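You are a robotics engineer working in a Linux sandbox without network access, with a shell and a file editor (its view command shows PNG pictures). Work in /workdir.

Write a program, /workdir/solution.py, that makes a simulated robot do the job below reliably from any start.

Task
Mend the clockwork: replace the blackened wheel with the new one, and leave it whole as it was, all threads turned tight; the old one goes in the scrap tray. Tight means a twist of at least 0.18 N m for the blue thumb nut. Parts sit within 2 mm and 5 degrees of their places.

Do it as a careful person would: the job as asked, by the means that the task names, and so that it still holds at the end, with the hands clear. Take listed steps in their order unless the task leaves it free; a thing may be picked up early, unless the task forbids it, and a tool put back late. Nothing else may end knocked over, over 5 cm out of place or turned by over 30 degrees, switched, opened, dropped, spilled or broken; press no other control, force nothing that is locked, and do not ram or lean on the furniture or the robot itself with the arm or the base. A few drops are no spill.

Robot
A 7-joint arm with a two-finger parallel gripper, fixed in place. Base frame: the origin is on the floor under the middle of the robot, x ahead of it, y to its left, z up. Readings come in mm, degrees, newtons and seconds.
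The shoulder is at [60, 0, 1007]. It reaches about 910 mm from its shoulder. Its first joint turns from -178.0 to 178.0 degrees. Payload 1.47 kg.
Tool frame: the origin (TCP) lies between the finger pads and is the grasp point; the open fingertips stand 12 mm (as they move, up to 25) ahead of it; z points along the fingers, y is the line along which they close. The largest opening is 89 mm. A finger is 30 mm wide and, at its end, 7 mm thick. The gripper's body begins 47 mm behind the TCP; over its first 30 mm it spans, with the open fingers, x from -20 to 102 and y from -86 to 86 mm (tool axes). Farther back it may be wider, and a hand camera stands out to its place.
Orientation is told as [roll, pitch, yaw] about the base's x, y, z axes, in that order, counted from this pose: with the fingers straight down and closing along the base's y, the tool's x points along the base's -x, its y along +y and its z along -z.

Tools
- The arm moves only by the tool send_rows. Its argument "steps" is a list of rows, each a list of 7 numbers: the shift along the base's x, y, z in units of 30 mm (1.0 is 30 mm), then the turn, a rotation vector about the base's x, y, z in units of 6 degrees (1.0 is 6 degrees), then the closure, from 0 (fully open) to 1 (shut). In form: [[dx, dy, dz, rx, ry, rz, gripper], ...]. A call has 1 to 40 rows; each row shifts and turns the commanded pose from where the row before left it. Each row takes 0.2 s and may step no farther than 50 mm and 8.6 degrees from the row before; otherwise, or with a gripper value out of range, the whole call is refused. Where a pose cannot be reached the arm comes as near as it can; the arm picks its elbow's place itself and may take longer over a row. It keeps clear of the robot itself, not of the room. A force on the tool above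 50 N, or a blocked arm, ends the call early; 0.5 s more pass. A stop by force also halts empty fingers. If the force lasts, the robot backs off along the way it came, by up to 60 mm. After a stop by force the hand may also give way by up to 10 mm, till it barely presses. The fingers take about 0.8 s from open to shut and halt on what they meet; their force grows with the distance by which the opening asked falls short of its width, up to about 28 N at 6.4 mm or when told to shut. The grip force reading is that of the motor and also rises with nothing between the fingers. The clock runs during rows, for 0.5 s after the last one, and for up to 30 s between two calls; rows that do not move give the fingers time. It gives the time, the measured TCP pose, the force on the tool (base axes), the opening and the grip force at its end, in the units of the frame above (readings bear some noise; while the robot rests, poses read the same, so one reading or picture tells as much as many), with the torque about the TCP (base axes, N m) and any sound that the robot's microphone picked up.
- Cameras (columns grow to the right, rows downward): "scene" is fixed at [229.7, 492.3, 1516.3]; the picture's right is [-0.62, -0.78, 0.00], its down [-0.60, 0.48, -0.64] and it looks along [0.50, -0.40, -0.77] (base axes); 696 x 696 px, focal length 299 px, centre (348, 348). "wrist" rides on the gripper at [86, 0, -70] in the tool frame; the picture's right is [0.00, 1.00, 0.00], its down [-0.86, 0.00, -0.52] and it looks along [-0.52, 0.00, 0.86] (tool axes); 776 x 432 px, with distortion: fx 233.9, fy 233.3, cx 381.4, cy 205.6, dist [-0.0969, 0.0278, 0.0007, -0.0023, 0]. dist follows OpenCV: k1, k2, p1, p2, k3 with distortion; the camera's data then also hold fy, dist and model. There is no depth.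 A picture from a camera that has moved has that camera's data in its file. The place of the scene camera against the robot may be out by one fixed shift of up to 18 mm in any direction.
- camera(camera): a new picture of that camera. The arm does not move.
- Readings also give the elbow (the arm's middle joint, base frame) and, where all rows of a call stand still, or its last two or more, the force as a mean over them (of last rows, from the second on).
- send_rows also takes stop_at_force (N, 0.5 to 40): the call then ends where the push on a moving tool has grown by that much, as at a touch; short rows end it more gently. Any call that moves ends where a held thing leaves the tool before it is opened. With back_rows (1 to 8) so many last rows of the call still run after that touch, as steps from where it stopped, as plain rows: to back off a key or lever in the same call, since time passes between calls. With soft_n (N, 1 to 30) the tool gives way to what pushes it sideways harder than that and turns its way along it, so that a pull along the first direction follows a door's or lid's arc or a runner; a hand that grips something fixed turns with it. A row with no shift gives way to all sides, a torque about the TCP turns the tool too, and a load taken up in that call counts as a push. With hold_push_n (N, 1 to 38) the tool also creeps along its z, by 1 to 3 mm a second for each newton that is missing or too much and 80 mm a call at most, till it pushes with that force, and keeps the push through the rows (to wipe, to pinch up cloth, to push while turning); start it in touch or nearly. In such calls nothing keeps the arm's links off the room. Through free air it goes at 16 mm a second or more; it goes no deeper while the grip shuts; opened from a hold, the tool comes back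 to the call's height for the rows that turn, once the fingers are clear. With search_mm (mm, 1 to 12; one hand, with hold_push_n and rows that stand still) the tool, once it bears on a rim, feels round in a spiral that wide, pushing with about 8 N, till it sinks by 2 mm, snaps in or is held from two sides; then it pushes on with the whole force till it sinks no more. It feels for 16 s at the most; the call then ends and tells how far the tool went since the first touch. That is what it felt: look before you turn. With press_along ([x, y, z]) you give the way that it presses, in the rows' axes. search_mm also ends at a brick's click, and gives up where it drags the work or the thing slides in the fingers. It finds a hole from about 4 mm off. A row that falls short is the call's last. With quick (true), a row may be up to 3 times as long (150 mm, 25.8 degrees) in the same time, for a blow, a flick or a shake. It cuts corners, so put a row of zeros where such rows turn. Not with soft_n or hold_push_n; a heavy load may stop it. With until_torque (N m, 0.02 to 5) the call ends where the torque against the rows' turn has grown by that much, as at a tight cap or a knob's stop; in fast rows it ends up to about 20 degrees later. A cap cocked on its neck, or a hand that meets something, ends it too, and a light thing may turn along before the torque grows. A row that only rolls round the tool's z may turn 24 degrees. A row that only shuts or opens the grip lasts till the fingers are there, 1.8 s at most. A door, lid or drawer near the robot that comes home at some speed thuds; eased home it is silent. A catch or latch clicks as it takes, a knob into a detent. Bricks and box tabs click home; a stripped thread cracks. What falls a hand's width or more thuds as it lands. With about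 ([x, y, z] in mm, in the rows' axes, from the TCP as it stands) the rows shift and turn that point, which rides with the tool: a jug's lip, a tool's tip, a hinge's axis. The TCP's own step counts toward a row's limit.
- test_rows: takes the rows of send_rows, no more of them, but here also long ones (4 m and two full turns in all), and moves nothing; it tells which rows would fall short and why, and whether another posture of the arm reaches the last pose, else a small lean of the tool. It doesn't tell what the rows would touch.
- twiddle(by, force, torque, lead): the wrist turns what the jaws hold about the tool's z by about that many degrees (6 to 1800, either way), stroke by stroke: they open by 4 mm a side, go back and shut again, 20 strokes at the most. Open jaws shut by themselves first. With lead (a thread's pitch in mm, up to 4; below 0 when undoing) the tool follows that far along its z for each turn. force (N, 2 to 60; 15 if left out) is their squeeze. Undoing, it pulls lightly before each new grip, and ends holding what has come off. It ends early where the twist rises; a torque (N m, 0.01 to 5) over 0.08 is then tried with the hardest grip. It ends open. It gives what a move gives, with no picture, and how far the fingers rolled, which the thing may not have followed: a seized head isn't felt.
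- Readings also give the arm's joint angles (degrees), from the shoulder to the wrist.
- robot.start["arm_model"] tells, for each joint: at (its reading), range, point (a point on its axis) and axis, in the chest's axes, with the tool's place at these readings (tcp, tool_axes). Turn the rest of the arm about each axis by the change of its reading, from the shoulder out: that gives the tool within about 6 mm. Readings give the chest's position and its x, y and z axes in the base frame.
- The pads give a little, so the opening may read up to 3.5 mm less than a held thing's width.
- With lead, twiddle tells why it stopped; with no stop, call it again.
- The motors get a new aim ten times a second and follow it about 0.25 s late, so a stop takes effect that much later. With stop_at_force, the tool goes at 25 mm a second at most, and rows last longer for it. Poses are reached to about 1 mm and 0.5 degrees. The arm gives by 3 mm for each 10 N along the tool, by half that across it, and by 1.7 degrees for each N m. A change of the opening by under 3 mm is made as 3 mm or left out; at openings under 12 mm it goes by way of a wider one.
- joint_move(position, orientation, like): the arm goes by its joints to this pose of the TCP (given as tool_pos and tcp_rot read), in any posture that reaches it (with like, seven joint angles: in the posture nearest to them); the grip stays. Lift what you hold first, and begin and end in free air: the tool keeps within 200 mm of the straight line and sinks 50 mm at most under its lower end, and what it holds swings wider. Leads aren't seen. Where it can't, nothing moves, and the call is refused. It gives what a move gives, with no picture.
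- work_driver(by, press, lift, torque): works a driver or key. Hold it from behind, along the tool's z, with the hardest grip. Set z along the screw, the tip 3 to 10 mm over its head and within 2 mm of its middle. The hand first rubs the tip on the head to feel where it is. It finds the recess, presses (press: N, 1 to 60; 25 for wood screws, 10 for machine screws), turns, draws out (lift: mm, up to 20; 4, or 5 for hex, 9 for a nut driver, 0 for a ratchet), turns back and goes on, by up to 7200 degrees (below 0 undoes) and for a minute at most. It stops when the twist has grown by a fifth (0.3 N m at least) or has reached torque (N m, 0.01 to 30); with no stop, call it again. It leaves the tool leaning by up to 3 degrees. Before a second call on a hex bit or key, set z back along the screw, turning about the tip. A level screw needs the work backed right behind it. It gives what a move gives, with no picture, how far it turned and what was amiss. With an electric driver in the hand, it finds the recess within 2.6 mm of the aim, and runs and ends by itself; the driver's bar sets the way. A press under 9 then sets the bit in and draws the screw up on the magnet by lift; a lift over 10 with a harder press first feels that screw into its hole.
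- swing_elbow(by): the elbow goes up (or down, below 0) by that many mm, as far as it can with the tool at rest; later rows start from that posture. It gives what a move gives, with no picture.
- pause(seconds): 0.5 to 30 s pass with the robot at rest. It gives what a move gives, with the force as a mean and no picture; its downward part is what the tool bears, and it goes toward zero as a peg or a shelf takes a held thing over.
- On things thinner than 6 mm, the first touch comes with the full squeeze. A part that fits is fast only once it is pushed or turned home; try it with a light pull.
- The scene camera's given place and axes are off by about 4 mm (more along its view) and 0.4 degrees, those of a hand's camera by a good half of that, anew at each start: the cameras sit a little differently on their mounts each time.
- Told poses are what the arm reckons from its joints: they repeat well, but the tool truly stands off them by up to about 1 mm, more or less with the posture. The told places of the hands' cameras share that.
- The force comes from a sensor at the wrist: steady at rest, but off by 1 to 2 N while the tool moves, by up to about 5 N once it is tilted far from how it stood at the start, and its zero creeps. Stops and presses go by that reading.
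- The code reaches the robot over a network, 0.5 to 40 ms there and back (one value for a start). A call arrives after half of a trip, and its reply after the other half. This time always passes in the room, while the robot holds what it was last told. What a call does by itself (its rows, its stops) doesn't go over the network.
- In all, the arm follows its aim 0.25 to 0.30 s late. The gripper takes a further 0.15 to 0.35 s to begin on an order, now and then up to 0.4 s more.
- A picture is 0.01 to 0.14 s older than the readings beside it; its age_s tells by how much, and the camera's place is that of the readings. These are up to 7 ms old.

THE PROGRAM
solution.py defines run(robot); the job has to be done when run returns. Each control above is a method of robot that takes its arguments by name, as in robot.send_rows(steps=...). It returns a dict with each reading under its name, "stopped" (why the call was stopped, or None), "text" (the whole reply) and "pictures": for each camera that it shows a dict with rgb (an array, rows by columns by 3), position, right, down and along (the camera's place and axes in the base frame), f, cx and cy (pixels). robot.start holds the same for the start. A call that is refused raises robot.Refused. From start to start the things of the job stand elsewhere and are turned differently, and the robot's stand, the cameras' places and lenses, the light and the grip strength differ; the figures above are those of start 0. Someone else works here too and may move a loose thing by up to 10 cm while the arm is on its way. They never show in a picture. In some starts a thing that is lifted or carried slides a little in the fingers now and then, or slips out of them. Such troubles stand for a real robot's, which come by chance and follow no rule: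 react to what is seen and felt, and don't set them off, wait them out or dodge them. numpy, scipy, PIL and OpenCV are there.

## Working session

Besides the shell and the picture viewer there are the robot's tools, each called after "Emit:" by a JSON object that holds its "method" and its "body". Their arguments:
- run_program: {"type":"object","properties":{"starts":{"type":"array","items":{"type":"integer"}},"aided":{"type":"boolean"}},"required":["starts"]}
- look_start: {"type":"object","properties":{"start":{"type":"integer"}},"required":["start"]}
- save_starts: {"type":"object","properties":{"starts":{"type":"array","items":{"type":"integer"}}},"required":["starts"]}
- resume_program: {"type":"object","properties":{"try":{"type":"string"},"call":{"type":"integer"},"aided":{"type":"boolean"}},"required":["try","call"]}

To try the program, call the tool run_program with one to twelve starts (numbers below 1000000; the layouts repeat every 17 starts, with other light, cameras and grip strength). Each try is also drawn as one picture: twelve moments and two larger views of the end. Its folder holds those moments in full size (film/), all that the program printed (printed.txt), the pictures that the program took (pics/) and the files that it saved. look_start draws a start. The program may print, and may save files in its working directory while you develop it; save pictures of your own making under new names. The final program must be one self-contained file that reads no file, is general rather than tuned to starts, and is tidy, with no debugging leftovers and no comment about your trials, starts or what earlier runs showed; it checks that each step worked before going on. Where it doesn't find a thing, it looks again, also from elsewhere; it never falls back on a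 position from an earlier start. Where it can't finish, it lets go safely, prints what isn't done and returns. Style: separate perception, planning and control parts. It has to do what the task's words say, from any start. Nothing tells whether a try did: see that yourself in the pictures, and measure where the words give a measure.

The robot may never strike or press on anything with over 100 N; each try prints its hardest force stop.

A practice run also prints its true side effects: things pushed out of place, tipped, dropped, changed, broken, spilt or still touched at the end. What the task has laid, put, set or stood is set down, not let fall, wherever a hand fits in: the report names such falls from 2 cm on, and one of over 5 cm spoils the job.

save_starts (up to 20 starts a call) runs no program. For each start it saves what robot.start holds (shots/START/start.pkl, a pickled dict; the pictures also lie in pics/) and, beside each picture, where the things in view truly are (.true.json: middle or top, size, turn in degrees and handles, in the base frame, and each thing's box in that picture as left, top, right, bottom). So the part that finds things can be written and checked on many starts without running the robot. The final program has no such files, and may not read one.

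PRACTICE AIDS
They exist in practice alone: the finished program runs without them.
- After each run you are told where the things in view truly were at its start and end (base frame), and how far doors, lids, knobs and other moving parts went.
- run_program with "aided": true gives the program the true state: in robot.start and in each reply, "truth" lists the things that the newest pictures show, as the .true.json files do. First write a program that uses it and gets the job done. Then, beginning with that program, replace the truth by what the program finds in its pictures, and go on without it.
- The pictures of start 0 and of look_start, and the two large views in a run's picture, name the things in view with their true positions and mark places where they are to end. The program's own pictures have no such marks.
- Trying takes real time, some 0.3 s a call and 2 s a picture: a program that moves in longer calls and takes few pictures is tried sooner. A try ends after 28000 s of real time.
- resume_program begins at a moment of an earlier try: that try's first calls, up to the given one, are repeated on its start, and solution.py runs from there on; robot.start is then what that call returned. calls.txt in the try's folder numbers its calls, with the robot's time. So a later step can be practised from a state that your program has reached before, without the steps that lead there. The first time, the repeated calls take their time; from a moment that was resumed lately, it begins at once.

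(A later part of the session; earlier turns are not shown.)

```bash
cd /workdir; cat dev/src/d_vision.py dev/src/e_search.py
```

```text
# ======================================================================================
# Perception
# ======================================================================================

class View:
    """A wrist picture, with the camera's data and the hand's state when it was taken.

    `mount` is the correction to the camera's told place: a shift and a turn in its own axes.
    The array is shared by all views, so that a calibration serves the older ones too.
    """

    def __init__(self, picture, tool, opening, mount):
        self.rgb, self.tool, self.mount = picture["rgb"], tool, mount
        self.hand = hand_shape(opening)
        axes = np.stack([picture[key] for key in ("right", "down", "along")], 1)
        self.told = pose_of(picture["position"], Rotation.from_matrix(axes).as_matrix())
        self.focal = np.array([picture["f"], picture.get("fy", picture["f"])])
        self.middle = np.array([picture["cx"], picture["cy"]])
        self.distortion = [float(k) for k in picture.get("dist", [0] * 5)]
        self.fields = {}

    def camera(self, extra=np.zeros(6)):
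        mount = self.mount + extra
        return self.told @ pose_of(mount[:3], turn(mount[3:]))

    @property
    def eye(self):
        return self.camera()[:3, 3]

    def pixels(self, points, extra=np.zeros(6)):
        """Where points of the base frame appear; those behind the camera land far outside."""
        back = inverse(self.camera(extra)).astype(points.dtype)
        x, y, depth = np.moveaxis(apply(back, points), -1, 0)
        x, y = x / np.maximum(depth, 1), y / np.maximum(depth, 1)
        square = np.minimum(x * x + y * y, 6)
        k1, k2, p1, p2, k3 = self.distortion
        scale = 1 + square * (k1 + square * (k2 + square * k3))
        bent = np.stack([x * scale + 2 * p1 * x * y + p2 * (square + 2 * x * x),
                         y * scale + 2 * p2 * x * y + p1 * (square + 2 * y * y)], -1)
        return np.where(depth[..., None] > 1, bent * self.focal + self.middle, -1e3).astype(np.float32)

    def sees(self, points):
        """Which points are in the picture and not behind the hand."""
        pixels, back = self.pixels(points), inverse(self.tool)
        inside = np.all((pixels > 4) & (pixels < np.array(self.rgb.shape[1::-1]) - 5), axis=1)
        return inside & ~hidden(self.hand, apply(back, points), apply(back, self.eye))

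    def covered(self, clouds):
        """The pixels on or next to convex bodies, each given by its corners."""
        mask = np.zeros(self.rgb.shape[:2], np.uint8)
        for pixels in map(self.pixels, clouds):
            if pixels.min() > -999:
                cv2.fillConvexPoly(mask, cv2.convexHull(pixels.astype(np.int32)), 1)
        return cv2.dilate(mask, np.ones((5, 5), np.uint8)) > 0

    @cached_property
    def clear(self):
        """The pixels that the hand leaves free."""
        before_camera = [np.maximum(box.corners(), [-np.inf, -np.inf, -62]) for box in self.hand]
        return np.uint8(~self.covered([apply(self.tool, corners) for corners in before_camera]))

    def gradients(self, blur):
        image = cv2.GaussianBlur(self.rgb.astype(np.float32), (0, 0), blur)
        return [cv2.Sobel(image, cv2.CV_32F, *order, scale=1 / 8) for order in ((1, 0), (0, 1))]

    @cached_property
    def slopes(self):
        """The three colours' gradients along the columns and along the rows."""
        return self.gradients(0.7)

    def grain(self, spread):
        """The direction of edges as a doubled angle, its length near 1 on any clear edge."""
        if spread not in self.fields:
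            across, down = self.gradients(1.0)
            xx, yy, xy = (np.sum(a * b, 2) for a, b in ((across, across), (down, down), (across, down)))
            light = cv2.GaussianBlur(self.rgb.max(2).astype(np.float32), (0, 0), 3)
            floor = (1.5 + light / 50) ** 2
            field = np.dstack([xx - yy, 2 * xy]) / (xx + yy + floor)[..., None]
            self.fields[spread] = cv2.GaussianBlur(field * self.clear[..., None], (0, 0), spread)
        return self.fields[spread]

    def edges(self, solids, pose, others=(), detail=ALL, whole=False):
        """The visible edge points of a thing, their pixels and their normals in the picture.

        `others` are (solids, pose) that may hide it; `whole` keeps what the hand or the border cuts off.
        """
        points, tangents = outline(solids, pose, self.eye, detail)
        keep = np.full(len(points), True) if whole else self.sees(points)
        for other_solids, other_pose in others:
            back = inverse(other_pose)
            keep &= ~hidden(other_solids, apply(back, points), apply(back, self.eye))
        points, tangents = points[keep], tangents[keep]
        pixels = self.pixels(points)
        along = self.pixels(points + tangents) - pixels
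        along /= np.linalg.norm(along, axis=1, keepdims=True) + 1e-9
        return points, pixels, np.stack([-along[:, 1], along[:, 0]], 1)


def sample(image, pixels):
    """Image values at pixels that are given as rows x columns x 2."""
    return cv2.remap(image, np.ascontiguousarray(pixels, np.float32), None, cv2.INTER_LINEAR)


def edge_offsets(view, pixels, normals, reach):
    """How far along its normal the best edge lies from each pixel, and how clear that edge is."""
    steps = np.arange(-reach - 0.5, reach + 0.75, 0.5)
    line = pixels[:, None] + steps[None, :, None] * normals[:, None]
    along = normals[:, None, ::-1] * [1, -1]
    across, down = view.slopes
    slope = sum(sample(across, line + side * along) * normals[:, None, :1]
                + sample(down, line + side * along) * normals[:, None, 1:]
                for side in (-2, -1, 0, 1, 2)) / 5
    strength = np.linalg.norm(slope, axis=2)
    before, here, after = strength[:, :-2], strength[:, 1:-1], strength[:, 2:]
    merit = np.where((here >= before) & (here > after), here, 0) * np.exp(-(steps[1:-1] / reach) ** 2)
    best = np.arange(len(pixels)), merit.argmax(1)
    bend = np.minimum(before[best] - 2 * here[best] + after[best], -1e-6)
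    offsets = steps[1:-1][best[1]] + 0.25 * np.clip((before[best] - after[best]) / bend, -1, 1)
    return offsets, (merit[best] > 0) * here[best] ** 2 / (here[best] ** 2 + 16)


def nudged(pose, change):
    """A pose shifted and turned along its own axes."""
    return pose @ pose_of(change[:3], turn(change[3:]))


def fit(solids, pose, views, freedom, reaches, frame=None, others=(), detail=ALL, mount_freedom=(0,) * 6):
    """Moves a thing's pose until its edges lie on those of the pictures.

    `freedom` is the spread allowed along and about the axes of `frame`, by default the thing's own;
    0 holds it fast. With `mount_freedom` the camera's mount is corrected as well.
    """
    spread = np.concatenate([freedom, mount_freedom])
    free = np.flatnonzero(spread)
    frame = pose if frame is None else frame
    within, change = inverse(frame) @ pose, np.zeros(6)
    for reach in reaches:
        slopes, misses, weights = [], [], []
        for view in views:
            points, pixels, normals = view.edges(solids, pose, others, detail)
            if len(points) < 5:
                continue
            local = apply(inverse(nudged(frame, change)), points)
            moves = [view.pixels(apply(nudged(frame, change + step[:6]), local), step[6:]) - pixels
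                     for step in 0.2 * np.eye(12)[free]]
            offsets, clarity = edge_offsets(view, pixels, normals, reach)
            slopes.append(np.stack([np.sum(move * normals, 1) / 0.2 for move in moves], 1))
            misses.append(offsets)
            weights.append(clarity)
        if not slopes:
            break
        slopes, misses, weights = (np.concatenate(part) for part in (slopes, misses, weights))
        so_far = np.concatenate([change, views[0].mount])[free]
        stiffness, step = np.diag(spread[free] ** -2.0), np.zeros(len(free))
        for _ in range(6):
            trust = weights / (1 + ((misses - slopes @ step) / (0.3 * reach)) ** 2) ** 2
            step = np.linalg.solve(slopes.T @ (trust[:, None] * slopes) + stiffness,
                                   slopes.T @ (trust * misses) - stiffness @ so_far)
        update = np.zeros(12)
        update[free] = step
        change += update[:6]
        views[0].mount += update[6:]
        pose = nudged(frame, change) @ within
    return pose


def ballot(normals):
    """Normals as doubled angles, weighted so that no one direction of edge outvotes the others."""
    doubled = np.stack([normals[:, 0] ** 2 - normals[:, 1] ** 2, 2 * normals[:, 0] * normals[:, 1]], 1)
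    crowding = np.mean(np.exp(3 * (doubled @ doubled.T - 1)), 1)
    weights = 1 / np.maximum(crowding, 0.15)
    return doubled * (weights / weights.mean())[:, None]


def match(solids, pose, views, others=(), blur=0.6):
    """How well the pictures bear out a pose: near 0 for chance, near 1 if all edges are there."""
    votes = [np.zeros(10)]
    for view in views:
        points, pixels, normals = view.edges(solids, pose, others)
        if len(points):
            votes.append(np.sum(sample(view.grain(blur), pixels[None])[0] * ballot(normals), 1))
    return float(np.concatenate(votes).mean())


def resting_poses(thing, tilt, levels):
    """The ways in which a thing may lie with a tilt at these heights over the bench, above the base's origin."""
    tilted = pose_of(rotation=turn((0, tilt, 0)))
    lift = -thing.underside(tilted) if tilt else 0.0
    period = 360 if 0 < tilt < 180 else thing.period * (thing.period > 90)
    return [flat_pose(0, 0, BENCH + level + lift, yaw) @ tilted
            for level in levels for yaw in np.arange(0, max(period, 1), 20 if thing.radius < 40 else 6)]


def scan(solids, poses, views, centre, radius, step, count):
    """The best few placings of the poses on a grid round a centre, by their sketched edges."""
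    tiles = int(np.ceil(2 * radius / (32 * step)))
    side = 2 * radius / tiles
    ticks = np.arange(step / 2, side, step) - side / 2
    shifts = np.array([(x, y, 0) for x in ticks for y in ticks], np.float32)
    found = []
    for column, row in product(np.arange(tiles) - (tiles - 1) / 2, repeat=2):
        middle = np.array([centre[0] + column * side, centre[1] + row * side, 0])
        placed = [shifted(pose, middle) for pose in poses]
        ground = shifts + placed[0][:3, 3]
        cover, scores = np.zeros(len(shifts)), np.zeros((len(poses), len(shifts)))
        for view in views:
            seen = view.sees(ground) if radius > 20 else True
            if not np.any(seen):
                continue
            cover += seen
            depth = np.linalg.norm(ground.mean(0) - view.eye)
            field = view.grain(max(0.6, round(0.8 * step * view.focal[0] / depth) / 2))
            for score, pose in zip(scores, placed):
                points, _, normals = view.edges(solids, pose, detail=OUTLINE, whole=True)
                pick = np.linspace(0, len(points) - 1, min(len(points), 60)).astype(int)
                pixels = view.pixels(shifts[:, None] + points[pick].astype(np.float32))
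                score += seen * np.einsum("ijk,jk->i", sample(field, pixels), ballot(normals[pick])) / len(pick)
        scores /= cover + 0.3
        for index in np.argsort(-scores.max(0))[:20 * count]:
            best = scores[:, index].argmax()
            found.append((scores[best, index], shifted(placed[best], shifts[index])))
    chosen = []
    for score, pose in sorted(found, key=lambda item: -item[0]):
        if score > 0 and all(np.linalg.norm(pose[:2, 3] - other[:2, 3]) > 2.5 * step for other in chosen):
            chosen.append(pose)
            if len(chosen) == count:
                break
    return chosen


def refine(thing, pose, views, freedom, axes=None, others=()):
    """Fits a thing from a rough pose and gives the score and the pose.

    `freedom` is the spread along x, y and z and about x and y, in the thing's own axes or in `axes`.
    """
    is_wheel, spin = 0 < thing.period < 90, 5 * (thing.period > 0)
    frame = pose_of(thing.middle(pose), pose[:3, :3] if axes is None else axes)
    if is_wheel:
        rough = fit(thing.solids, pose, views, [*freedom, 0], (5, 4, 3), frame, others, OUTLINE)
        pose = max((nudged(rough, [0, 0, 0, 0, 0, angle]) for angle in range(0, thing.period, 8)),
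                   key=lambda spun: match(thing.solids, spun, views, others, blur=1.5))
    else:
        pose = fit(thing.solids, pose, views, [*freedom, spin], (5, 4, 3), frame, others)
    pose = fit(thing.solids, pose, views, [*freedom, spin], (3, 2, 2), frame, others)
    return match(thing.solids, pose, views, others), pose


def best_of(findings):
    """The (score, pose) with the highest score."""
    return max(findings, key=lambda finding: finding[0], default=(0.0, None))


def colour_at(view, points):
    """The median colour of a picture at those of the points that it shows, or None."""
    points = points[view.sees(points)]
    if len(points) < 5:
        return None
    return np.median(sample(view.rgb, view.pixels(points)[None])[0], 0)


def off_colour(thing, pose, views):
    """How many of a thing's painted patches show their tint in none of the views; glare is not judged."""
    count = 0
    for points, tint in thing.paints:
        shown = [points[~hidden(thing.solids, points, apply(inverse(pose), view.eye))] for view in views]
        colours = [colour_at(view, apply(pose, patch)) for view, patch in zip(views, shown)]
        shares = [colour[1:] / max(colour[0], 1) for colour in colours if colour is not None and colour.max() < 235]
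        low, high = np.transpose(tint)
        count += bool(shares) and not any(np.all((low <= share) & (share <= high)) for share in shares)
    return count


def search(thing, views, centre, radius, levels=(0,), count=5):
    """The scores and poses at which a loose thing may lie round a centre, the likeliest first.

    A pose counts for a little less if it is off colour or raised over the bench, and for far less if it is
    sunk into the bench or floats over the highest of the levels.
    """
    if not isinstance(thing, Part):
        step, freedom = 7, [7, 7, 0, 0, 0]
    elif thing.radius > 40:
        step, freedom = 4, [6, 6, 2, 2, 2]
    else:
        step, freedom = 3, [4, 4, 4, 8, 8]
    found = []
    for tilt in thing.rests:
        on_bench = thing.middle(resting_poses(thing, tilt, (0,))[0])[2]
        for rough in scan(thing.solids, resting_poses(thing, tilt, levels), views, centre, radius, step, count):
            score, pose = refine(thing, rough, views, freedom)
            raised = thing.middle(pose)[2] - on_bench
            doubt = np.interp(raised, [-20, -1.5, 1, 3, max(levels) + 5, max(levels) + 25], [2, 0, 0, 0.07, 0.07, 1])
            found.append((score - doubt - 0.07 * off_colour(thing, pose, views), score, pose))
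    return [finding[1:] for finding in sorted(found, key=lambda finding: -finding[0])]


def calibrate(pose, views):
    """Fits the whole clockwork together with the camera's mount."""
    solids = clockwork(True).solids
    pose = fit(solids, pose, views, [8, 8, 0, 0, 0, 4], (9, 7, 5, 4, 3, 2, 2, 2), mount_freedom=[2.5] * 3 + [0.3] * 3)
    return match(solids, pose, views), pose


def track_clock(scene, views):
    """Fits the clockwork near the place where it was last seen."""
    clock, others = scene.clock, scene.screens(scene.clock)
    flat = flat_pose(*clock.pose[:2, 3], BENCH, heading(clock.pose[:, 0]))
    pose = fit(clock.solids, flat, views, [3, 3, 0.7, 0, 0, 2], (6, 4, 3, 2, 2), others=others)
    return match(clock.solids, pose, views, others), pose


def on_its_pin(scene, part, views):
    """Fits a part that is on its pin or stud, at any height."""
    others = [(thing.solids, thing.pose) for thing in scene.things(part, scene.tray)
              if thing is scene.clock or thing.mounted]
    return best_of(refine(part, shifted(scene.seat_of(part), rise * UP), views, [0.15, 0.15, 3, 0, 0], others=others)
                   for rise in np.arange(0, 15, 3.5))


def levelled(pose):
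    """A nearly upright pose made quite upright, and put on the bench if it is nearly there."""
    if tilt_of(pose) > 4:
        return pose
    return flat_pose(*pose[:2, 3], BENCH if abs(pose[2, 3] - BENCH) < 2.5 else pose[2, 3], heading(pose[:, 0]))


def confirm(scene, thing, view):
    """Fits a loose thing near the place where it was last seen."""
    if not isinstance(thing, Part):
        freedom = [7, 7, 0, 0, 0]
    elif tilt_of(thing.pose) < 0.1:
        freedom = [3, 3, 0, 0, 0]
    else:
        freedom = [1.5, 1.5, 1.5, 1, 1]
    return refine(thing, thing.pose, [view], freedom, others=scene.screens(thing))


def in_hand(part, view):
    """Fits a held part, which may have slid down or swung between the pads.

    A shift towards the camera would look just like a slide, so none is allowed for.
    """
    pads = view.tool @ pose_of((0, 0, fingertips(part.width) - 5))

    def attempt(slide, swing):
        start = nudged(pads, [0, 0, 0, 0, swing, 0]) @ inverse(pads) @ part.pose
        axes = Rotation.align_vectors([start[:3, 2], pads[:3, 1]], [UP, (0, 1, 0)], [np.inf, 1])[0].as_matrix()
        _, pose = refine(part, nudged(start, [0, 0, -slide, 0, 0, 0]), [view], [0, 1.5, 3, 0, 0], axes)
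        pose = fit(part.solids, pose, [view], [0, 1.5, 3, 0, 0, 3 * (part.period > 0)], (2, 2, 1.5),
                   pose_of(part.middle(pose), axes), detail=SHARP)
        return match(part.solids, pose, [view]), pose

    score, pose = best_of(attempt(slide, 0) for slide in (0, 3.5, 7))
    swung = best_of(attempt(2, swing) for swing in (-30, -20, -10, 10, 20, 30))
    if swung[0] > score + 0.1:
        return swung
    slid = (part.pose - pose)[:3, 3] @ pose[:3, 2]
    return score, pose if abs(slid) > 2 else shifted(pose, slid * pose[:3, 2])


def hsv(rgb):
    return cv2.cvtColor(np.float32(rgb), cv2.COLOR_RGB2HSV)


def keep_large(mask, area):
    """The connected patches of a mask that have at least so many cells."""
    _, labels, stats, _ = cv2.connectedComponentsWithStats(mask.astype(np.uint8), connectivity=4)
    return (stats[:, cv2.CC_STAT_AREA] >= area)[labels] & (labels > 0)


class BenchMap:
    """A top view of the bench.

    `inland` is each cell's distance behind the front edge. `fixed` is the height that the hand has to
    allow for what is neither bare wood nor a thing of the job: wide patches may be tall, the rest is low.
    """

    CELL, HALF = 4.0, 1100.0
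    CLUTTER, TALL = 45.0, 230.0

    def __init__(self, views, scene):
        ticks = np.arange(-self.HALF, self.HALF, self.CELL)
        self.points = np.dstack([*np.meshgrid(ticks, ticks), np.full((len(ticks),) * 2, BENCH)])
        ring = circle(*apply(scene.clock.pose, [0, 30, 0]), 150)[0]
        colours = [colour for view in views if (colour := colour_at(view, ring)) is not None]
        wood = hsv([[np.median(colours, 0)]])[0, 0]
        votes, voters, glares, screens = np.sum([self.vote(view, wood, scene) for view in views], 0)
        bare = keep_large((votes > 0) & (votes >= 0.5 * voters), 1500)
        self.inland = self.behind_front_edge(bare)
        footprints = self.draw([(thing, thing.pose) for thing in scene.things()]) > 0
        known = self.grown(footprints, 16) | self.grown((voters == 0) & (screens > 0), 24)
        taken = keep_large(~bare & ~known, 10) & (self.inland > 8)
        doubtful = taken & ~((voters == 0) & (glares > 0))
        tall = self.grown(cv2.morphologyEx(doubtful.astype(np.uint8), cv2.MORPH_OPEN, self.disc(44)), 20)
        self.fixed = np.maximum(taken * self.CLUTTER, (tall & taken) * self.TALL).astype(np.float32)

    def vote(self, view, wood, scene):
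        """The cells that a view shows as bare wood, can judge, loses in glare and has behind known things."""
        hue, saturation, value = cv2.split(hsv(cv2.GaussianBlur(view.rgb, (0, 0), 1.0)))
        slope = np.sqrt(sum(np.sum(part ** 2, 2) for part in view.gradients(1.0)))
        even = slope < 3 + value / 45
        like_wood = even & (np.abs(wrapped(hue - wood[0])) < 10) & (saturation > 0.7 * wood[1])
        glare = even & ~like_wood & (value > wood[2])
        screen = view.covered(apply(thing.pose, solid.corners()) for thing in scene.things() for solid in thing.solids)
        pixels = view.pixels(self.points)
        steep = np.linalg.norm((self.points - view.eye)[..., :2], axis=2) < 1.7 * (view.eye[2] - BENCH)
        judged, dazzled, screened = (steep & (sample(view.clear & mask, pixels) > 0)
                                     for mask in (~glare & ~screen, glare, screen))
        shown = (judged & (sample(like_wood.astype(np.uint8), pixels) > 0)).astype(np.uint8)
        return keep_large(cv2.morphologyEx(shown, cv2.MORPH_OPEN, self.disc(8)), 500), judged, dazzled, screened

    def behind_front_edge(self, bare):
        """The front edge is the line, facing the robot, that most of the bare wood's border lies on."""
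        places = self.points[bare]
        normals = [direction(angle) for angle in np.arange(-90, 90, 0.5)]
        normal = max(normals, key=lambda normal: np.sum(places @ normal < np.percentile(places @ normal, 0.3) + 10))
        return self.points @ normal - np.percentile(places @ normal, 0.3)

    def disc(self, radius):
        size = 2 * int(round(radius / self.CELL)) + 1
        return cv2.getStructuringElement(cv2.MORPH_ELLIPSE, (size, size))

    def grown(self, mask, radius):
        return cv2.dilate(mask.astype(np.uint8), self.disc(radius)) > 0

    def cells(self, points):
        """The columns and rows under points of the base frame."""
        cells = np.round((np.asarray(points)[..., :2] + self.HALF) / self.CELL).astype(np.int32)
        return np.clip(cells, 0, len(self.points) - 1)

    def read(self, grid, points):
        cells = self.cells(points)
        return grid[cells[..., 1], cells[..., 0]]

    def draw(self, placed):
        """A height grid of things at given poses."""
        heights = np.zeros(self.points.shape[:2], np.float32)
        clouds = [apply(pose, solid.corners()) for thing, pose in placed for solid in thing.solids]
        for cloud in sorted(clouds, key=lambda cloud: cloud[:, 2].max()):
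            cv2.fillConvexPoly(heights, cv2.convexHull(self.cells(cloud)), float(cloud[:, 2].max() - BENCH))
        return heights
```

```bash
cd /workdir; cat dev/src/f_plan.py dev/src/g_control.py
```

```text
# ======================================================================================
# Planning
# ======================================================================================

SHOULDER = np.array([60.0, 0.0, 1007.0])
UPPER_ARM, FOREARM, WRIST_OFFSET, WRIST_BEHIND_TCP = 297.0, 351.0, 70.0, 247.0
REACH = 712.0
STROKE = 144.0
SAFE_HEIGHT = BENCH + CLOCK_TOP + 12
LOOK_HEIGHT = BENCH + 125
SWEEPS = ((8, 28, 48), (-4, 18, 38), (-52, -32, -12), (58, 78, 98))
LEANS = range(-56, 29, 4)


def tool_pose(position, yaw, lean=0.0):
    """The fingers point down; a lean above 0 lowers the camera's side of the hand."""
    return pose_of(position, turn(yaw * UP) @ turn((0, -lean, 0)) @ FINGERS_DOWN)


def bearing(position):
    return heading(position - SHOULDER)


def attitude(tool):
    """A tool pose's lean, and its yaw counted so that the last joint's dead zone is never crossed."""
    yaw, ahead = heading(tool[:, 1]) - 90, bearing(tool[:3, 3])
    lean = np.degrees(np.arctan2(tool[:3, 2] @ direction(yaw), -tool[2, 2]))
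    return ahead - (ahead - yaw - 4) % 360 - 4, lean


def overreach(tool):
    """By how much a pose lies beyond the arm's easy reach."""
    return max(0.0, np.linalg.norm(apply(tool, [0, 0, -WRIST_BEHIND_TCP]) - SHOULDER) - REACH)


def within_reach(tool):
    """The pose, drawn towards the robot as far as the reach asks."""
    while overreach(tool) > 0:
        tool = shifted(tool, -5 * direction(bearing(tool[:3, 3])))
    return tool


def wrist_strain(tool):
    """How near the fingers come to pointing along the forearm, past which the wrist would flip over."""
    wrist = apply(tool, [0, 0, -WRIST_BEHIND_TCP]) - SHOULDER
    span = np.linalg.norm(wrist) - WRIST_OFFSET
    bend = np.arccos(np.clip((span ** 2 + FOREARM ** 2 - UPPER_ARM ** 2) / (2 * span * FOREARM), -1, 1))
    dip = bend - np.arcsin(wrist[2] / np.linalg.norm(wrist))
    under_forearm = -np.sin(dip) * direction(heading(wrist)) - np.cos(dip) * UP
    return max(0.0, 0.25 - tool[:3, 2] @ under_forearm)


def awkwardness(tool):
    """A cost that keeps the camera on the robot's left and the wrist off its limits."""
    behind = bearing(tool[:3, 3]) - attitude(tool)[0]
    return (0.02 * abs(behind - 70) + 0.1 * max(0, behind - 165) + 1000 * (not 8 <= behind <= 340)
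            + 3 * np.linalg.norm(tool[:2, 2]) + 300 * wrist_strain(tool))


def path(start, goal, step, turn_step=7.5):
    """Poses along a straight line, the hand turning evenly on the way."""
    first, last = (np.array([*pose[:3, 3], *attitude(pose)]) for pose in (start, goal))
    span = last - first
    count = int(np.ceil(max(np.linalg.norm(span[:3]) / step, np.linalg.norm(span[3:]) / turn_step, 1)))
    return [tool_pose(state[:3], *state[3:]) for state in np.linspace(first, last, count + 1)[1:]]


def stroke_yaws(position):
    """The yaws between which the wrist turns a nut, clockwise end first."""
    return bearing(position) - 15 - STROKE, bearing(position) - 15


def views_round(centre, yaw):
    """Tool poses that show a spot from the front and from both sides."""
    back, side = direction(yaw), direction(yaw + 90)
    return [within_reach(tool_pose([*(centre + offset)[:2], LOOK_HEIGHT], yaw))
            for offset in (70 * back - 90 * side, -20 * back, 70 * back + 90 * side)]


def calibration_views(clock):
    """Tool poses over the clockwork that differ widely in yaw."""
    over = [*clock.pose[:2, 3], LOOK_HEIGHT]
    return [within_reach(tool_pose(over, bearing(over) - behind)) for behind in (150, 85, 20)]


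def survey_views(bearings):
    """High tool poses, with the camera looking steeply down on the bench."""
    return [tool_pose([*(SHOULDER + 540 * direction(angle))[:2], BENCH + 290], angle - 180, -15) for angle in bearings]


def surveyed_area(bearings):
    """The centre and the radius of what a survey shows well."""
    return SHOULDER + 560 * direction(np.mean(bearings)), 400


def grasp(part, pose, yaw, lean=0.0):
    """The tool pose that takes a part by its neck or, if it is overturned, by the middle of its rim.

    Where the fingers come aslant, a corner of the pads goes to the foot of the line that they hold.
    """
    if part.overturned:
        foot, axis, length = apply(pose, (part.solids[0].low + part.solids[0].high) / 2 * UP), UP, 11
        foot[2] = max(foot[2] - 12, part.underside(pose) + 1.5, BENCH + 1.5)
    else:
        foot, axis, length = apply(pose, part.neck * UP), pose[:3, 2], part.height - part.neck
    tool = tool_pose((0, 0, 0), yaw, lean)
    slant = axis @ tool[:3, 0]
    from_corner = min(PAD_HALF_WIDTH, 0.35 * length / max(abs(slant), 1e-6))
    on_tips = [-np.sign(slant) * (PAD_HALF_WIDTH - from_corner), 0, fingertips(part.width)]
    return shifted(tool, foot + from_corner * abs(slant) * axis - apply(tool, on_tips))


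def poised(part, tool):
    """The pose from which a grasp is begun, with the fingertips a little over the part."""
    lowest = apply(tool, hand_points(round(part.opening)))[:, 2].min()
    return shifted(tool, (part.corners(part.pose)[:, 2].max() + 10 - lowest) * UP)


def slant_of(held):
    """By how much a held part's axis leans from the fingers' line towards the camera."""
    return np.degrees(np.arctan2(held[0, 2], -held[2, 2]))


def righting_lean(held):
    """The lean that brings a held part as near to upright as the hand can."""
    return np.clip(-slant_of(held), LEANS[0], LEANS[-1])


def lowest_point(part, held, tool):
    """The height of what is lowest of the hand and the part in it."""
    return min(part.underside(tool @ held), apply(tool, hand_points(round(part.width)))[:, 2].min())


def placing(part, held, position, yaw):
    """The tool pose that stands a held part up on a position."""
    tool = tool_pose((0, 0, 0), yaw, righting_lean(held))
    return shifted(tool, position - [*apply(tool, held[:3, 3])[:2], lowest_point(part, held, tool)])


def is_square(part, held):
    """Whether a part is held well enough to be fitted."""
    return not part.overturned and abs(slant_of(held)) < 14


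def upright_hold(part):
    """The pose in the tool frame of a part that was taken squarely."""
    return inverse(grasp(part, np.eye(4), 0))


class Planner:
    """Chooses grasps, places and ways that keep the hand clear of all that the scene holds.

    `spots` are the places kept for parts, and `tried` the tool poses that have not worked so far.
    """

    def __init__(self, scene):
        self.scene, self.spots, self.tried = scene, {}, []
        self.bench = self.tall = None

    def take_map(self, bench):
        self.bench, self.tall = bench, bench.grown(bench.fixed >= bench.TALL, 8) * bench.TALL

    def heights(self, *but):
        drawn = self.bench.draw([(thing, thing.pose) for thing in self.scene.things(*but)])
        return cv2.dilate(np.maximum(drawn, self.bench.fixed), self.bench.disc(4))

    def clash(self, tool, opening, heights):
        """How deep the hand would be in the obstacles of a height grid."""
        points = apply(tool, hand_points(round(opening)))
        return np.maximum(self.bench.read(heights, points) + BENCH - points[:, 2], 0).sum() / 20

    def cost(self, tool, opening):
        return 5 * self.clash(tool, opening, self.tall) + 20 * overreach(tool) + awkwardness(tool)

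    def cost_at_bench(self, tool, opening, heights):
        """The cost of a pose down among the things; one that is like a failed one costs more."""
        repeats = sum(np.linalg.norm((tool - other)[:2, 3]) < 30 and np.trace(tool[:3, :3].T @ other[:3, :3]) > 2.85
                      for other in self.tried)
        return self.cost(tool, opening) + 3 * self.clash(tool, opening, heights) + 15 * repeats

    def yaws(self, part, pose):
        """The yaws at which the fingers close squarely on a part."""
        if part is self.scene.bridge:
            return heading(pose[:, 0]) + np.array([0, 180])
        if 4 < tilt_of(pose) < 168:
            return heading(pose[:, 2]) + np.array([0, 180])
        return heading(pose[:, 0]) + np.arange(0, 360, 15)

    def grasps(self, part):
        """Tool poses that take a loose part, the best first: clear of things, and good for standing it up.

        The bridge is best taken so that it goes back the same way round.
        """
        heights, seat = self.heights(part), self.scene.seat_of(part)
        as_fitted = inverse(grasp(part, seat, self.yaw_at_seat(part))) @ seat

        def cost(tool):
            held = inverse(tool) @ part.pose
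            slant = slant_of(held)
            aslant = 0 if part.overturned else 0.3 * abs(slant) + 3 * (abs(slant) > 2)
            swapped = part is self.scene.bridge and held[:, 0] @ as_fitted[:, 0] < 0
            unrighted = abs(slant + righting_lean(held))
            return aslant + unrighted + 20 * swapped + self.cost_at_bench(tool, part.opening, heights)

        return sorted((grasp(part, part.pose, yaw, lean) for yaw in self.yaws(part, part.pose) for lean in LEANS),
                      key=cost)

    def regrasp(self, part, tool):
        """A grasp like the given one, for the part as it was last seen."""
        yaw, lean = attitude(tool)
        if part is self.scene.bridge:
            yaw += wrapped(heading(part.pose[:, 0]) - yaw, 180)
        return grasp(part, part.pose, yaw, lean)

    def yaw_at_seat(self, part):
        """The yaw for working at a part's seat: along the row of pins, or as near to that as may be."""
        seat = self.scene.seat_of(part)
        if part in self.scene.nuts:
            return stroke_yaws(seat[:3, 3])[1]
        along = heading(seat[:, 0])
        return min(self.yaws(part, seat), key=lambda yaw: self.cost(grasp(part, seat, yaw), part.opening)
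                   + 0.05 * abs(wrapped(yaw - along, 180)))

    def look_round(self, centre, wanted=70):
        """Three tool poses that show a spot from different sides, if may be with the wanted turn of the wrist."""
        options = {behind: views_round(centre, bearing(centre) - behind) for behind in range(30, 170, 20)}
        return options[min(options, key=lambda behind: 0.1 * abs(behind - wanted)
                           + sum(self.cost(tool, FULLY_OPEN) for tool in options[behind]))]

    def routes(self, start, goal, opening):
        """Ways to a goal, the best first: straight, or turning before, after, upright or nearer the robot."""
        turned_first = tool_pose(start[:3, 3], *attitude(goal))
        turned_last = tool_pose(goal[:3, 3], *attitude(start))
        upright = [within_reach(tool_pose(pose[:3, 3], attitude(pose)[0])) for pose in (start, goal)]
        inward = [shifted(pose, -120 * direction(bearing(pose[:3, 3]))) for pose in upright]

        def cost(stops):
            poses = [pose for a, b in zip([start] + stops, stops) for pose in path(a, b, 25, 15)]
            worst = max(5 * self.clash(pose, opening, self.tall) + 300 * wrist_strain(pose) for pose in poses)
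            return worst + len(stops) + 1000 * any(awkwardness(pose) > 500 for pose in stops[:-1])

        return sorted(([*stops, goal] for stops in ([], [turned_first], [turned_last], upright, inward)), key=cost)

    def set_downs(self, part, held, spot, heights):
        """The costs and the tool poses for setting a held part down on a spot, the best first.

        An overturned part may need a second turn, so there has to be room for taking it again.
        """
        def cost(tool):
            yaw, lean = attitude(tool)
            again = [(yaw + 180, lean), (yaw, LEANS[0] + LEANS[-1] - lean)] if part.overturned else []
            retakes = [self.cost_at_bench(grasp(part, tool @ held, *way), part.opening, heights) for way in again]
            return self.cost_at_bench(tool, part.opening, heights) + min(retakes, default=0)

        tools = [placing(part, held, spot[:3, 3], yaw) for yaw in self.yaws(part, spot)]
        return sorted(((cost(tool), tool) for tool in tools), key=lambda item: item[0])

    def reserve(self, part, held):
        """Picks, keeps and gives a bare spot for a part: roomy, well in from the edge, near the clockwork."""
        bench, heights = self.bench, self.heights(part)
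        heights = np.maximum(heights, bench.draw([item for item in self.spots.items() if item[0] is not part]))
        free = (heights == 0) & (bench.inland > 10)
        room = cv2.distanceTransform(free.astype(np.uint8), cv2.DIST_L2, 5) * bench.CELL
        places = bench.points[::2, ::2][room[::2, ::2] > 24]
        radius = np.linalg.norm((places - SHOULDER)[:, :2], axis=1)
        places = places[(radius > 330) & (radius < 690)]
        options = []
        for yaw in range(0, 180, 10) if part is self.scene.bridge else [0]:
            length, need = (76, 22) if part is self.scene.bridge else (0, max(part.radius + 9, 27))
            spine = places[:, None] + np.linspace(-length, length, 9)[:, None] * direction(yaw)
            spare, inland = bench.read(room, spine).min(1) - need, bench.read(bench.inland, spine).min(1)
            cost = (np.linalg.norm(places - self.scene.clock.pose[:3, 3], axis=1) / 12 + 8 * np.maximum(-spare, 0)
                    + np.maximum(12 - spare, 0) + np.maximum(130 - inland, 0) ** 2 / 50)
            options += [(cost[index], flat_pose(*places[index], yaw)) for index in np.argsort(cost)[:300:4]]
        options = sorted(options, key=lambda item: item[0])[:80]
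        holds = [held] if part.overturned else [held, upright_hold(part)]
        _, spot = min(options, key=lambda item: item[0] + 3 * np.mean(
            [self.set_downs(part, hold, item[1], heights)[0][0] for hold in holds]))
        self.spots[part] = spot
        return spot

    def block(self, spot, radius):
        """Marks a spot that turned out not to be bare."""
        near = np.linalg.norm(self.bench.points - spot[:3, 3], axis=2) < radius
        self.bench.fixed[near] = np.maximum(self.bench.fixed[near], self.bench.CLUTTER)

    def hindrance(self, clock_pose, margin):
        """How badly reach and tall things hinder the turning of the nuts, with the clockwork at a pose."""
        total = 0.0
        for nut in self.scene.nuts:
            seat = clock_pose @ pose_of(nut.seat)
            tools = [grasp(nut, seat, yaw) for yaw in np.linspace(*stroke_yaws(seat[:3, 3]), 9)]
            total += max(self.clash(tool, nut.opening + 2 * margin, self.tall) for tool in tools)
            total += overreach(shifted(tools[0], 25 * UP + margin * direction(bearing(seat[:3, 3]))))
        return total

    def working_place(self):
        """Where the clockwork should stand for the work: where it is, or the least slide away."""
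        clock, bench = self.scene.clock, self.bench
        if self.hindrance(clock.pose, 0) == 0:
            return clock.pose
        mounted = [part for part in self.scene.parts if part.mounted]
        blocked = bench.grown(self.heights(clock, *mounted) > 0, 4) | (bench.inland < 0)
        plate = clock.solids[0]
        footprint = np.array(list(product(*map(np.linspace, plate.low, plate.high, (20, 15, 1)))))
        standing = bench.read(blocked, apply(clock.pose, footprint)).sum()

        def slid(move, share=1.0):
            return shifted(nudged(clock.pose, [0, 0, 0, 0, 0, share * move[2]]), [share * move[0], share * move[1], 0])

        def effort(move):
            bumps = max(bench.read(blocked, apply(slid(move, share), footprint)).sum() for share in (0.3, 0.6, 1))
            return np.hypot(*move[:2]) + 1.5 * abs(move[2]) + 25 * max(bumps - standing, 0)

        moves = sorted((effort(move), move) for move in product(range(-96, 97, 8), range(-96, 97, 8), (-12, 0, 12)))
        best = (np.inf, None)
        for cost, move in moves:
            if cost >= best[0]:
                break
            best = min(best, (cost + 10 * self.hindrance(slid(move), 10), move))
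        return slid(best[1])


# ======================================================================================
# Control
# ======================================================================================

class Setback(Exception):
    """A step did not work; it may be tried again."""


class Unfinished(Exception):
    """The job cannot be carried further."""


class Arm:
    """The robot's controls in terms of poses; it notices when a held part is gone."""

    def __init__(self, robot):
        self.robot, self.mount = robot, np.zeros(6)
        self.closure, self.load, self.held = 0.0, None, None
        self.note(robot.start)

    def note(self, reading):
        self.opening, self.twist, stopped = reading["opening"], reading["ft_torque"][2], reading.get("stopped")
        rotation = Rotation.from_euler("xyz", reading["tcp_rot"], degrees=True).as_matrix()
        self.pose = pose_of(reading["tool_pos"], rotation @ FINGERS_DOWN)
        if self.load:
            self.load.pose = self.pose @ self.held
            if self.opening < self.load.width - 5 or "left the tool" in (stopped or ""):
                part, self.load = self.load, None
                raise Setback(f"the {part.name} slipped out of the fingers")
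        return stopped

    def call(self, control, **arguments):
        """Runs a control and gives the reason if it was stopped."""
        try:
            return self.note(control(**arguments))
        except self.robot.Refused as refusal:
            raise Setback(f"a move was refused: {refusal}") from refusal

    def row(self, shift=(0, 0, 0), rotation=(0, 0, 0)):
        return [float(value) for value in (*np.divide(shift, 30), *np.divide(rotation, 6), self.closure)]

    def rows(self, poses, share=1.0):
        turns = (Rotation.from_matrix(b[:3, :3] @ a[:3, :3].T).as_rotvec(degrees=True)
                 for a, b in zip([self.pose] + poses, poses))
        shifts = np.diff([pose[:3, 3] for pose in [self.pose] + poses], axis=0)
        return [self.row(share * shift, share * rotation) for shift, rotation in zip(shifts, turns)]

    def send(self, rows, **options):
        for first in range(0, len(rows), 40):
            stopped = self.call(self.robot.send_rows, steps=rows[first:first + 40], **options)
            if stopped:
                return stopped
        return None

    def move(self, goal):
        stopped = self.send(self.rows(path(self.pose, goal, 12 if self.load else 40)))
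        if np.linalg.norm(self.pose[:3, 3] - goal[:3, 3]) > 8:
            raise Setback(f"a move fell short ({stopped or 'out of reach'})")

    def feel(self, goal, force, step=1.5):
        """Moves gently until the push has grown by a force; tells whether it did."""
        return bool(self.send(self.rows(path(self.pose, goal, step, step)), stop_at_force=force))

    def feel_for_hole(self):
        self.send([self.row()] * 10, hold_push_n=8, search_mm=3, press_along=[0, 0, -1])

    def settle(self, goal, tolerance=0.4):
        """Takes out what a move has left of the way to a goal."""
        for _ in range(5):
            miss = inverse(goal) @ self.pose
            askew = np.degrees(Rotation.from_matrix(miss[:3, :3]).magnitude())
            if max(np.hypot(*miss[:2, 3]), abs(miss[2, 3]) / 2, askew) < tolerance:
                break
            self.send(self.rows(path(self.pose, goal, 10), 0.8))

    def roll(self, angle, rise=0.0, step=24.0, **options):
        """Turns the hand about the upright; tells whether that was stopped."""
        count = max(1, int(np.ceil(abs(angle) / step)))
        return bool(self.send([self.row(rise / count * UP, angle / count * UP)] * count, **options))

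    def jump(self, goal):
        """Goes through free air by the joints, into a posture with the elbow up."""
        ahead, (yaw, _) = bearing(goal[:3, 3]), attitude(goal)
        angles = Rotation.from_matrix(goal[:3, :3] @ FINGERS_DOWN).as_euler("xyz", degrees=True)
        self.call(self.robot.joint_move, position=goal[:3, 3].tolist(), orientation=angles.tolist(),
                  like=[float(ahead), 20, 0, 80, 0, 80, float(ahead - yaw - 180)])

    def can_reach(self, goals):
        poses = [pose for a, b in zip([self.pose] + goals, goals) for pose in path(a, b, 60, 20)]
        return "would fall short" not in self.robot.test_rows(steps=self.rows(poses)[:40])

    def open(self, width):
        self.closure, self.load = 1 - width / FULLY_OPEN, None
        if abs(self.opening - width) > 2:
            self.send([self.row()])

    def shut(self, part):
        """Shuts the fingers, and checks that they hold something as wide as the part."""
        self.closure = 1.0
        self.send([self.row()])
        if not -4 < self.opening - part.width < 2.5:
            self.open(max(part.opening, self.opening + 4))
            raise Setback(f"the fingers missed the {part.name}")

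    def hold(self, part, pose):
        """From now on the part, at this pose, rides with the tool."""
        self.load, self.held, part.pose = part, inverse(self.pose) @ pose, pose

    def wait(self, seconds):
        self.call(self.robot.pause, seconds=seconds)

    def look(self):
        picture = self.robot.camera(camera="wrist")["pictures"]["wrist"]
        return View(picture, self.pose, self.opening, self.mount)


class Pilot:
    """Takes the hand from place to place: up, across above the clockwork's height, and gently down."""

    def __init__(self, arm, planner):
        self.arm, self.planner = arm, planner

    def aloft(self, pose, *other_poses):
        """A pose raised so that the hand and its load clear the clockwork, in any of these attitudes."""
        points = hand_points(round(self.arm.opening))
        if self.arm.load:
            points = np.concatenate([points, self.arm.load.corners(self.arm.held)])
        level = SAFE_HEIGHT - min((points @ other[2, :3]).min() for other in (pose, *other_poses))
        return within_reach(shifted(pose, max(level - pose[2, 3], 0) * UP))

    def rise(self, *next_poses):
        if self.arm.closure == 1 and not self.arm.load:
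            self.arm.open(self.arm.opening + 14)
        goal = self.aloft(self.arm.pose, *next_poses)
        if goal[2, 3] > self.arm.pose[2, 3] + 3 and self.arm.feel(goal, 12, 5):
            raise Setback("the hand is caught on something")

    def travel(self, goal):
        self.rise(goal)
        routes = self.planner.routes(self.arm.pose, self.aloft(goal, self.arm.pose), self.arm.opening)
        for stop in next(filter(self.arm.can_reach, routes), routes[0]):
            self.arm.move(stop)

    def approach(self, goal):
        self.travel(goal)
        if self.arm.feel(goal, 6, 5):
            raise Setback("something is in the hand's way")

    def first_in_reach(self, tools):
        """The first of some tool poses that the arm can come down to; it counts as tried from then on."""
        for tool in tools[:40]:
            start = self.aloft(self.arm.pose, tool)
            route = self.planner.routes(start, self.aloft(tool, self.arm.pose), self.arm.opening)[0]
            if self.arm.can_reach([start, *route, tool]):
                self.planner.tried.append(tool)
                return tool
        raise Setback("the place is out of the arm's reach")

    def open(self, width):
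        """Changes the opening of the empty hand, clear of everything."""
        self.rise()
        self.arm.open(width)

    def grip(self, part, tool):
        """Comes straight down round a part and shuts the fingers, which centre it between them."""
        arm = self.arm
        arm.settle(shifted(tool, (arm.pose[2, 3] - tool[2, 3]) * UP), 0.9)
        if arm.feel(tool, 4, 4) and arm.pose[2, 3] > tool[2, 3] + 2:
            raise Setback(f"the fingers met something on their way to the {part.name}")
        arm.settle(tool)
        arm.shut(part)
        self.planner.tried.clear()
        miss = (inverse(arm.pose) @ tool)[:3, 3] * [1, 0, 1]
        arm.hold(part, arm.pose @ pose_of(miss) @ inverse(tool) @ part.pose)
```

```bash
cd /workdir; ls runs | tail -15; cat dev/rec.py; cat dev/t18.py dev/t20.py; cat dev/m_core.py
```

```text
017_start116
017_start124
017_start129
018_start137
018_start138
018_start139
018_start141
018_start142
018_start144
018_start145
018_start147
018_start148
018_start149
018_start151
018_start152


# ---- DEV recorder (not part of the final program) ----
import pickle as _pk, time as _tm
_LOG = open('log.txt', 'w', buffering=1)
def log(*a): print(*a, file=_LOG)
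class _Rec:
    def __init__(s, robot): s.r = robot; s.start = robot.start; s.Refused = robot.Refused; s.n = 0; s.k = 0; s.last = robot.start
    def __getattr__(s, name):
        def f(**kw):
            import sys
            st = []; fr = sys._getframe(1)
            while fr and len(st) < 3 and fr.f_code.co_name != '_run_code':
                if fr.f_code.co_name not in ('send', 'call', 'f', 'run', 'persist', '<module>', '_run_code', '<listcomp>', '<genexpr>', 'wrap'): st.append(fr.f_code.co_name)
                fr = fr.f_back
            who = '<'.join(st)
            s.k += 1
            r = getattr(s.r, name)(**kw)
            if name == 'camera':
                _TRUTH[:] = [r['truth']] if 'truth' in r else []
                d = dict(r); d['tag'] = who; d['pose'] = s.last['tool_pos'], s.last['tcp_rot'], s.last['opening']; d['mount'] = _MOUNT[0].copy() if _MOUNT else None
                _pk.dump(d, open('v%03d.pkl' % s.n, 'wb')); log('#%d' % s.k, 'SNAP', s.n, who); s.n += 1
            elif 'tool_pos' in r and name != 'test_rows':
                s.last = r
                log('#%d' % s.k, who, 't', r['time'], r['tool_pos'], r['tcp_rot'], 'F', r.get('mean force', r['force']), 'T', r['ft_torque'], 'op', r['opening'], r['finger_force'], 'j7', r['joint angles'][6], (r['stopped'] or '').replace('stopped in ', '').split(';')[0][:70], r.get('sound', ''))
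                if 'search_mm' in kw: log('    went', r.get('the tool went since the first touch'))
            else: log('#%d' % s.k, name, who, r.get('text', '')[:200])
            return r
        return f
_MOUNT = []; _TRUTH = []
_init = Arm.__init__
def _ini(self, robot): _init(self, robot); _MOUNT[:] = [self.mount]
Arm.__init__ = _ini
def _fmt(x):
    if isinstance(x, np.ndarray) and x.shape == (4, 4): return '%s y%.1f t%.1f' % (x[:3, 3].round(1), heading(x[:, 0]), tilt_of(x))
    if isinstance(x, (list, tuple)): return '(' + ', '.join(_fmt(y) for y in x[:6]) + ')'
    if isinstance(x, float): return '%.2f' % x
    return str(getattr(x, 'name', x))
def _trace(name):
    fn = globals()[name]
    def wrap(*a, **k):
        t0 = _tm.process_time(); r = fn(*a, **k)
        extra = ' HELD ' + _fmt(inverse(a[1].tool) @ r[1]) + ' slant %.1f' % slant_of(inverse(a[1].tool) @ r[1]) if name == 'in_hand' else ''
        T = [x for x in a if isinstance(x, Thing)]
        if T and name != 'search' and _TRUTH:
            key = {'first': 'thumb nut', 'second': 'thumb nut', 'new': 'new wheel', 'scrap': 'scrap tray'}.get(T[0].name.split()[0], T[0].name.split()[0])
            c = [t for t in _TRUTH[0] if key in t['name'] and 'centre' in t]
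            if c:
                t = min(c, key=lambda t: np.linalg.norm(T[0].middle(r[1]) - t['centre'])); extra += ' ERR %s tilt %s' % ((T[0].middle(r[1]) - t['centre']).round(1), t['tilt'])
        log('   ', name, [x.name for x in a if isinstance(x, Thing)], _fmt(r), extra, '%.1fs' % (_tm.process_time() - t0)); return r
    globals()[name] = wrap
for _n in ('search', 'calibrate', 'track_clock', 'on_its_pin', 'in_hand', 'confirm'):
    if _n in globals(): _trace(_n)
_persist = Job.persist
def _pers(self, action, part, **k):
    log('STEP', action.__name__, getattr(part, 'name', ''))
    try: return _persist(self, action, part, **k)
    except Exception as e:
        if not isinstance(e, Unfinished):
            import traceback; traceback.print_exc(file=_LOG); _print('CRASH', repr(e))
        raise
Job.persist = _pers
_print = print
def print(*a, **k):
    _print(*a, **k)
    if 'file' not in k: _print('PRINT', *a, file=_LOG)
_run = run
def run(robot):
    try: _run(_Rec(robot))
    except Exception as e:
        import traceback; traceback.print_exc(file=_LOG); _print('CRASH', repr(e))
exec(open('/workdir/dev/m_core.py').read())
P=parts()
def lv(f):
    v=pickle.load(open(f,'rb')); return loadv(f,v['mount'].copy())
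ims=[]
for a in sys.argv[2:]:
    r,s,n,k,half=a.split(','); half=int(half)
    v=lv(f'/workdir/runs/{r}_start{s}/v{int(n):03d}.pkl'); ts=tr(v,k)
    t=min(ts,key=lambda t:np.linalg.norm(np.array(t['centre'][:2])-v.tool[:2,3])); print(a,t)
    ims.append(cv2.resize(overlay(v,[],np.array(t['centre'],float),half=half,sc=4),(400,400),interpolation=cv2.INTER_AREA))
mont(ims,int(sys.argv[1]))
exec(open('/workdir/dev/m_core.py').read())
def lv(f):
    v=pickle.load(open(f,'rb')); return loadv(f,v['mount'].copy())
ims=[]
for a in sys.argv[2:]:
    r,s,n,x,y,z,half=a.split(',')
    v=lv(f'/workdir/runs/{r}_start{s}/v{int(n):03d}.pkl'); c=np.array([x,y,z],float)
    print(n,[(t['name'][:12],t['centre'],t['tilt']) for t in v.truth if 'centre' in t and np.linalg.norm(np.array(t['centre'])-c)<70])
    ims.append(cv2.resize(overlay(v,[],c,half=int(half),sc=4),(400,400),interpolation=cv2.INTER_AREA))
mont(ims,int(sys.argv[1]))
import pickle,glob,sys,time,json,os
for _f in ('a_head','b_solids','c_things','d_vision','e_search','f_plan'):
    if os.path.exists(f'/workdir/dev/src/{_f}.py'): exec(compile(open(f'/workdir/dev/src/{_f}.py').read(),_f,'exec'))
def told_pose(pos,rpy): return pose_of(pos,Rotation.from_euler('xyz',rpy,degrees=True).as_matrix()@FINGERS_DOWN)
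def loadv(f,mount):
    v=pickle.load(open(f,'rb')); w=View(v['pictures']['wrist'],told_pose(*v['pose'][:2]),v['pose'][2],mount); w.truth=v.get('truth',[]); w.tag=v.get('tag',''); w.name=f.split('runs/')[-1].replace('_start','/s').replace('.pkl',''); w.opening=v['pose'][2]; return w
def tr(v,name): return [t for t in v.truth if name in t['name']]
def overlay(v,items,centre=None,half=60,sc=4,label=None):
    im=cv2.resize(v.rgb[:,:,::-1],None,fx=sc,fy=sc,interpolation=cv2.INTER_CUBIC)
    for k,(solids,pose) in enumerate(items):
        P,px,n=v.edges(solids,pose)
        for p in px: cv2.circle(im,tuple(np.round((p+0.5)*sc-0.5).astype(int).tolist()),1,[(0,255,0),(255,0,255),(255,255,0)][k%3],-1)
    if centre is not None:
        c=v.pixels(np.array([centre],float))[0] if len(centre)==3 else np.array(centre)
        im=cv2.getRectSubPix(im,(2*half*sc,2*half*sc),(float(round(c[0]*sc))-0.5,float(round(c[1]*sc))-0.5))
    cv2.putText(im,label or (v.name+' '+v.tag),(4,14),0,0.45,(0,255,0),1)
    return im
def ortho(v,pose,xr,yr,z,res):
    X,Y=np.meshgrid(np.arange(xr[0],xr[1],res)+res/2,np.arange(yr[1],yr[0],-res)-res/2)
    P=apply(pose,np.dstack([X,Y,np.full(X.shape,float(z))]))
    return cv2.remap(v.rgb[:,:,::-1].copy(),v.pixels(P),None,cv2.INTER_CUBIC)
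def mont(ims,cols,out='/workdir/dev/m0.png'):
    ims=list(ims)
    while len(ims)%cols: ims.append(np.zeros_like(ims[0]))
    cv2.imwrite(out,np.vstack([np.hstack(ims[i:i+cols]) for i in range(0,len(ims),cols)]))
def clock_truth(v):
    t=tr(v,'clockwork plate')[0]; c=np.array(t['centre'],float); c[:2]-=30*direction(t['yaw']+90)[:2]
    return flat_pose(c[0],c[1],780,t['yaw'])
def parts():
    S=Scene(); return dict(new=S.new,black=S.old,copper=S.copper,silver=S.silver,nut=S.nuts[0],bridge=S.bridge)
MM=pickle.load(open('/workdir/dev/mounts.pkl','rb')) if os.path.exists('/workdir/dev/mounts.pkl') else {}
```

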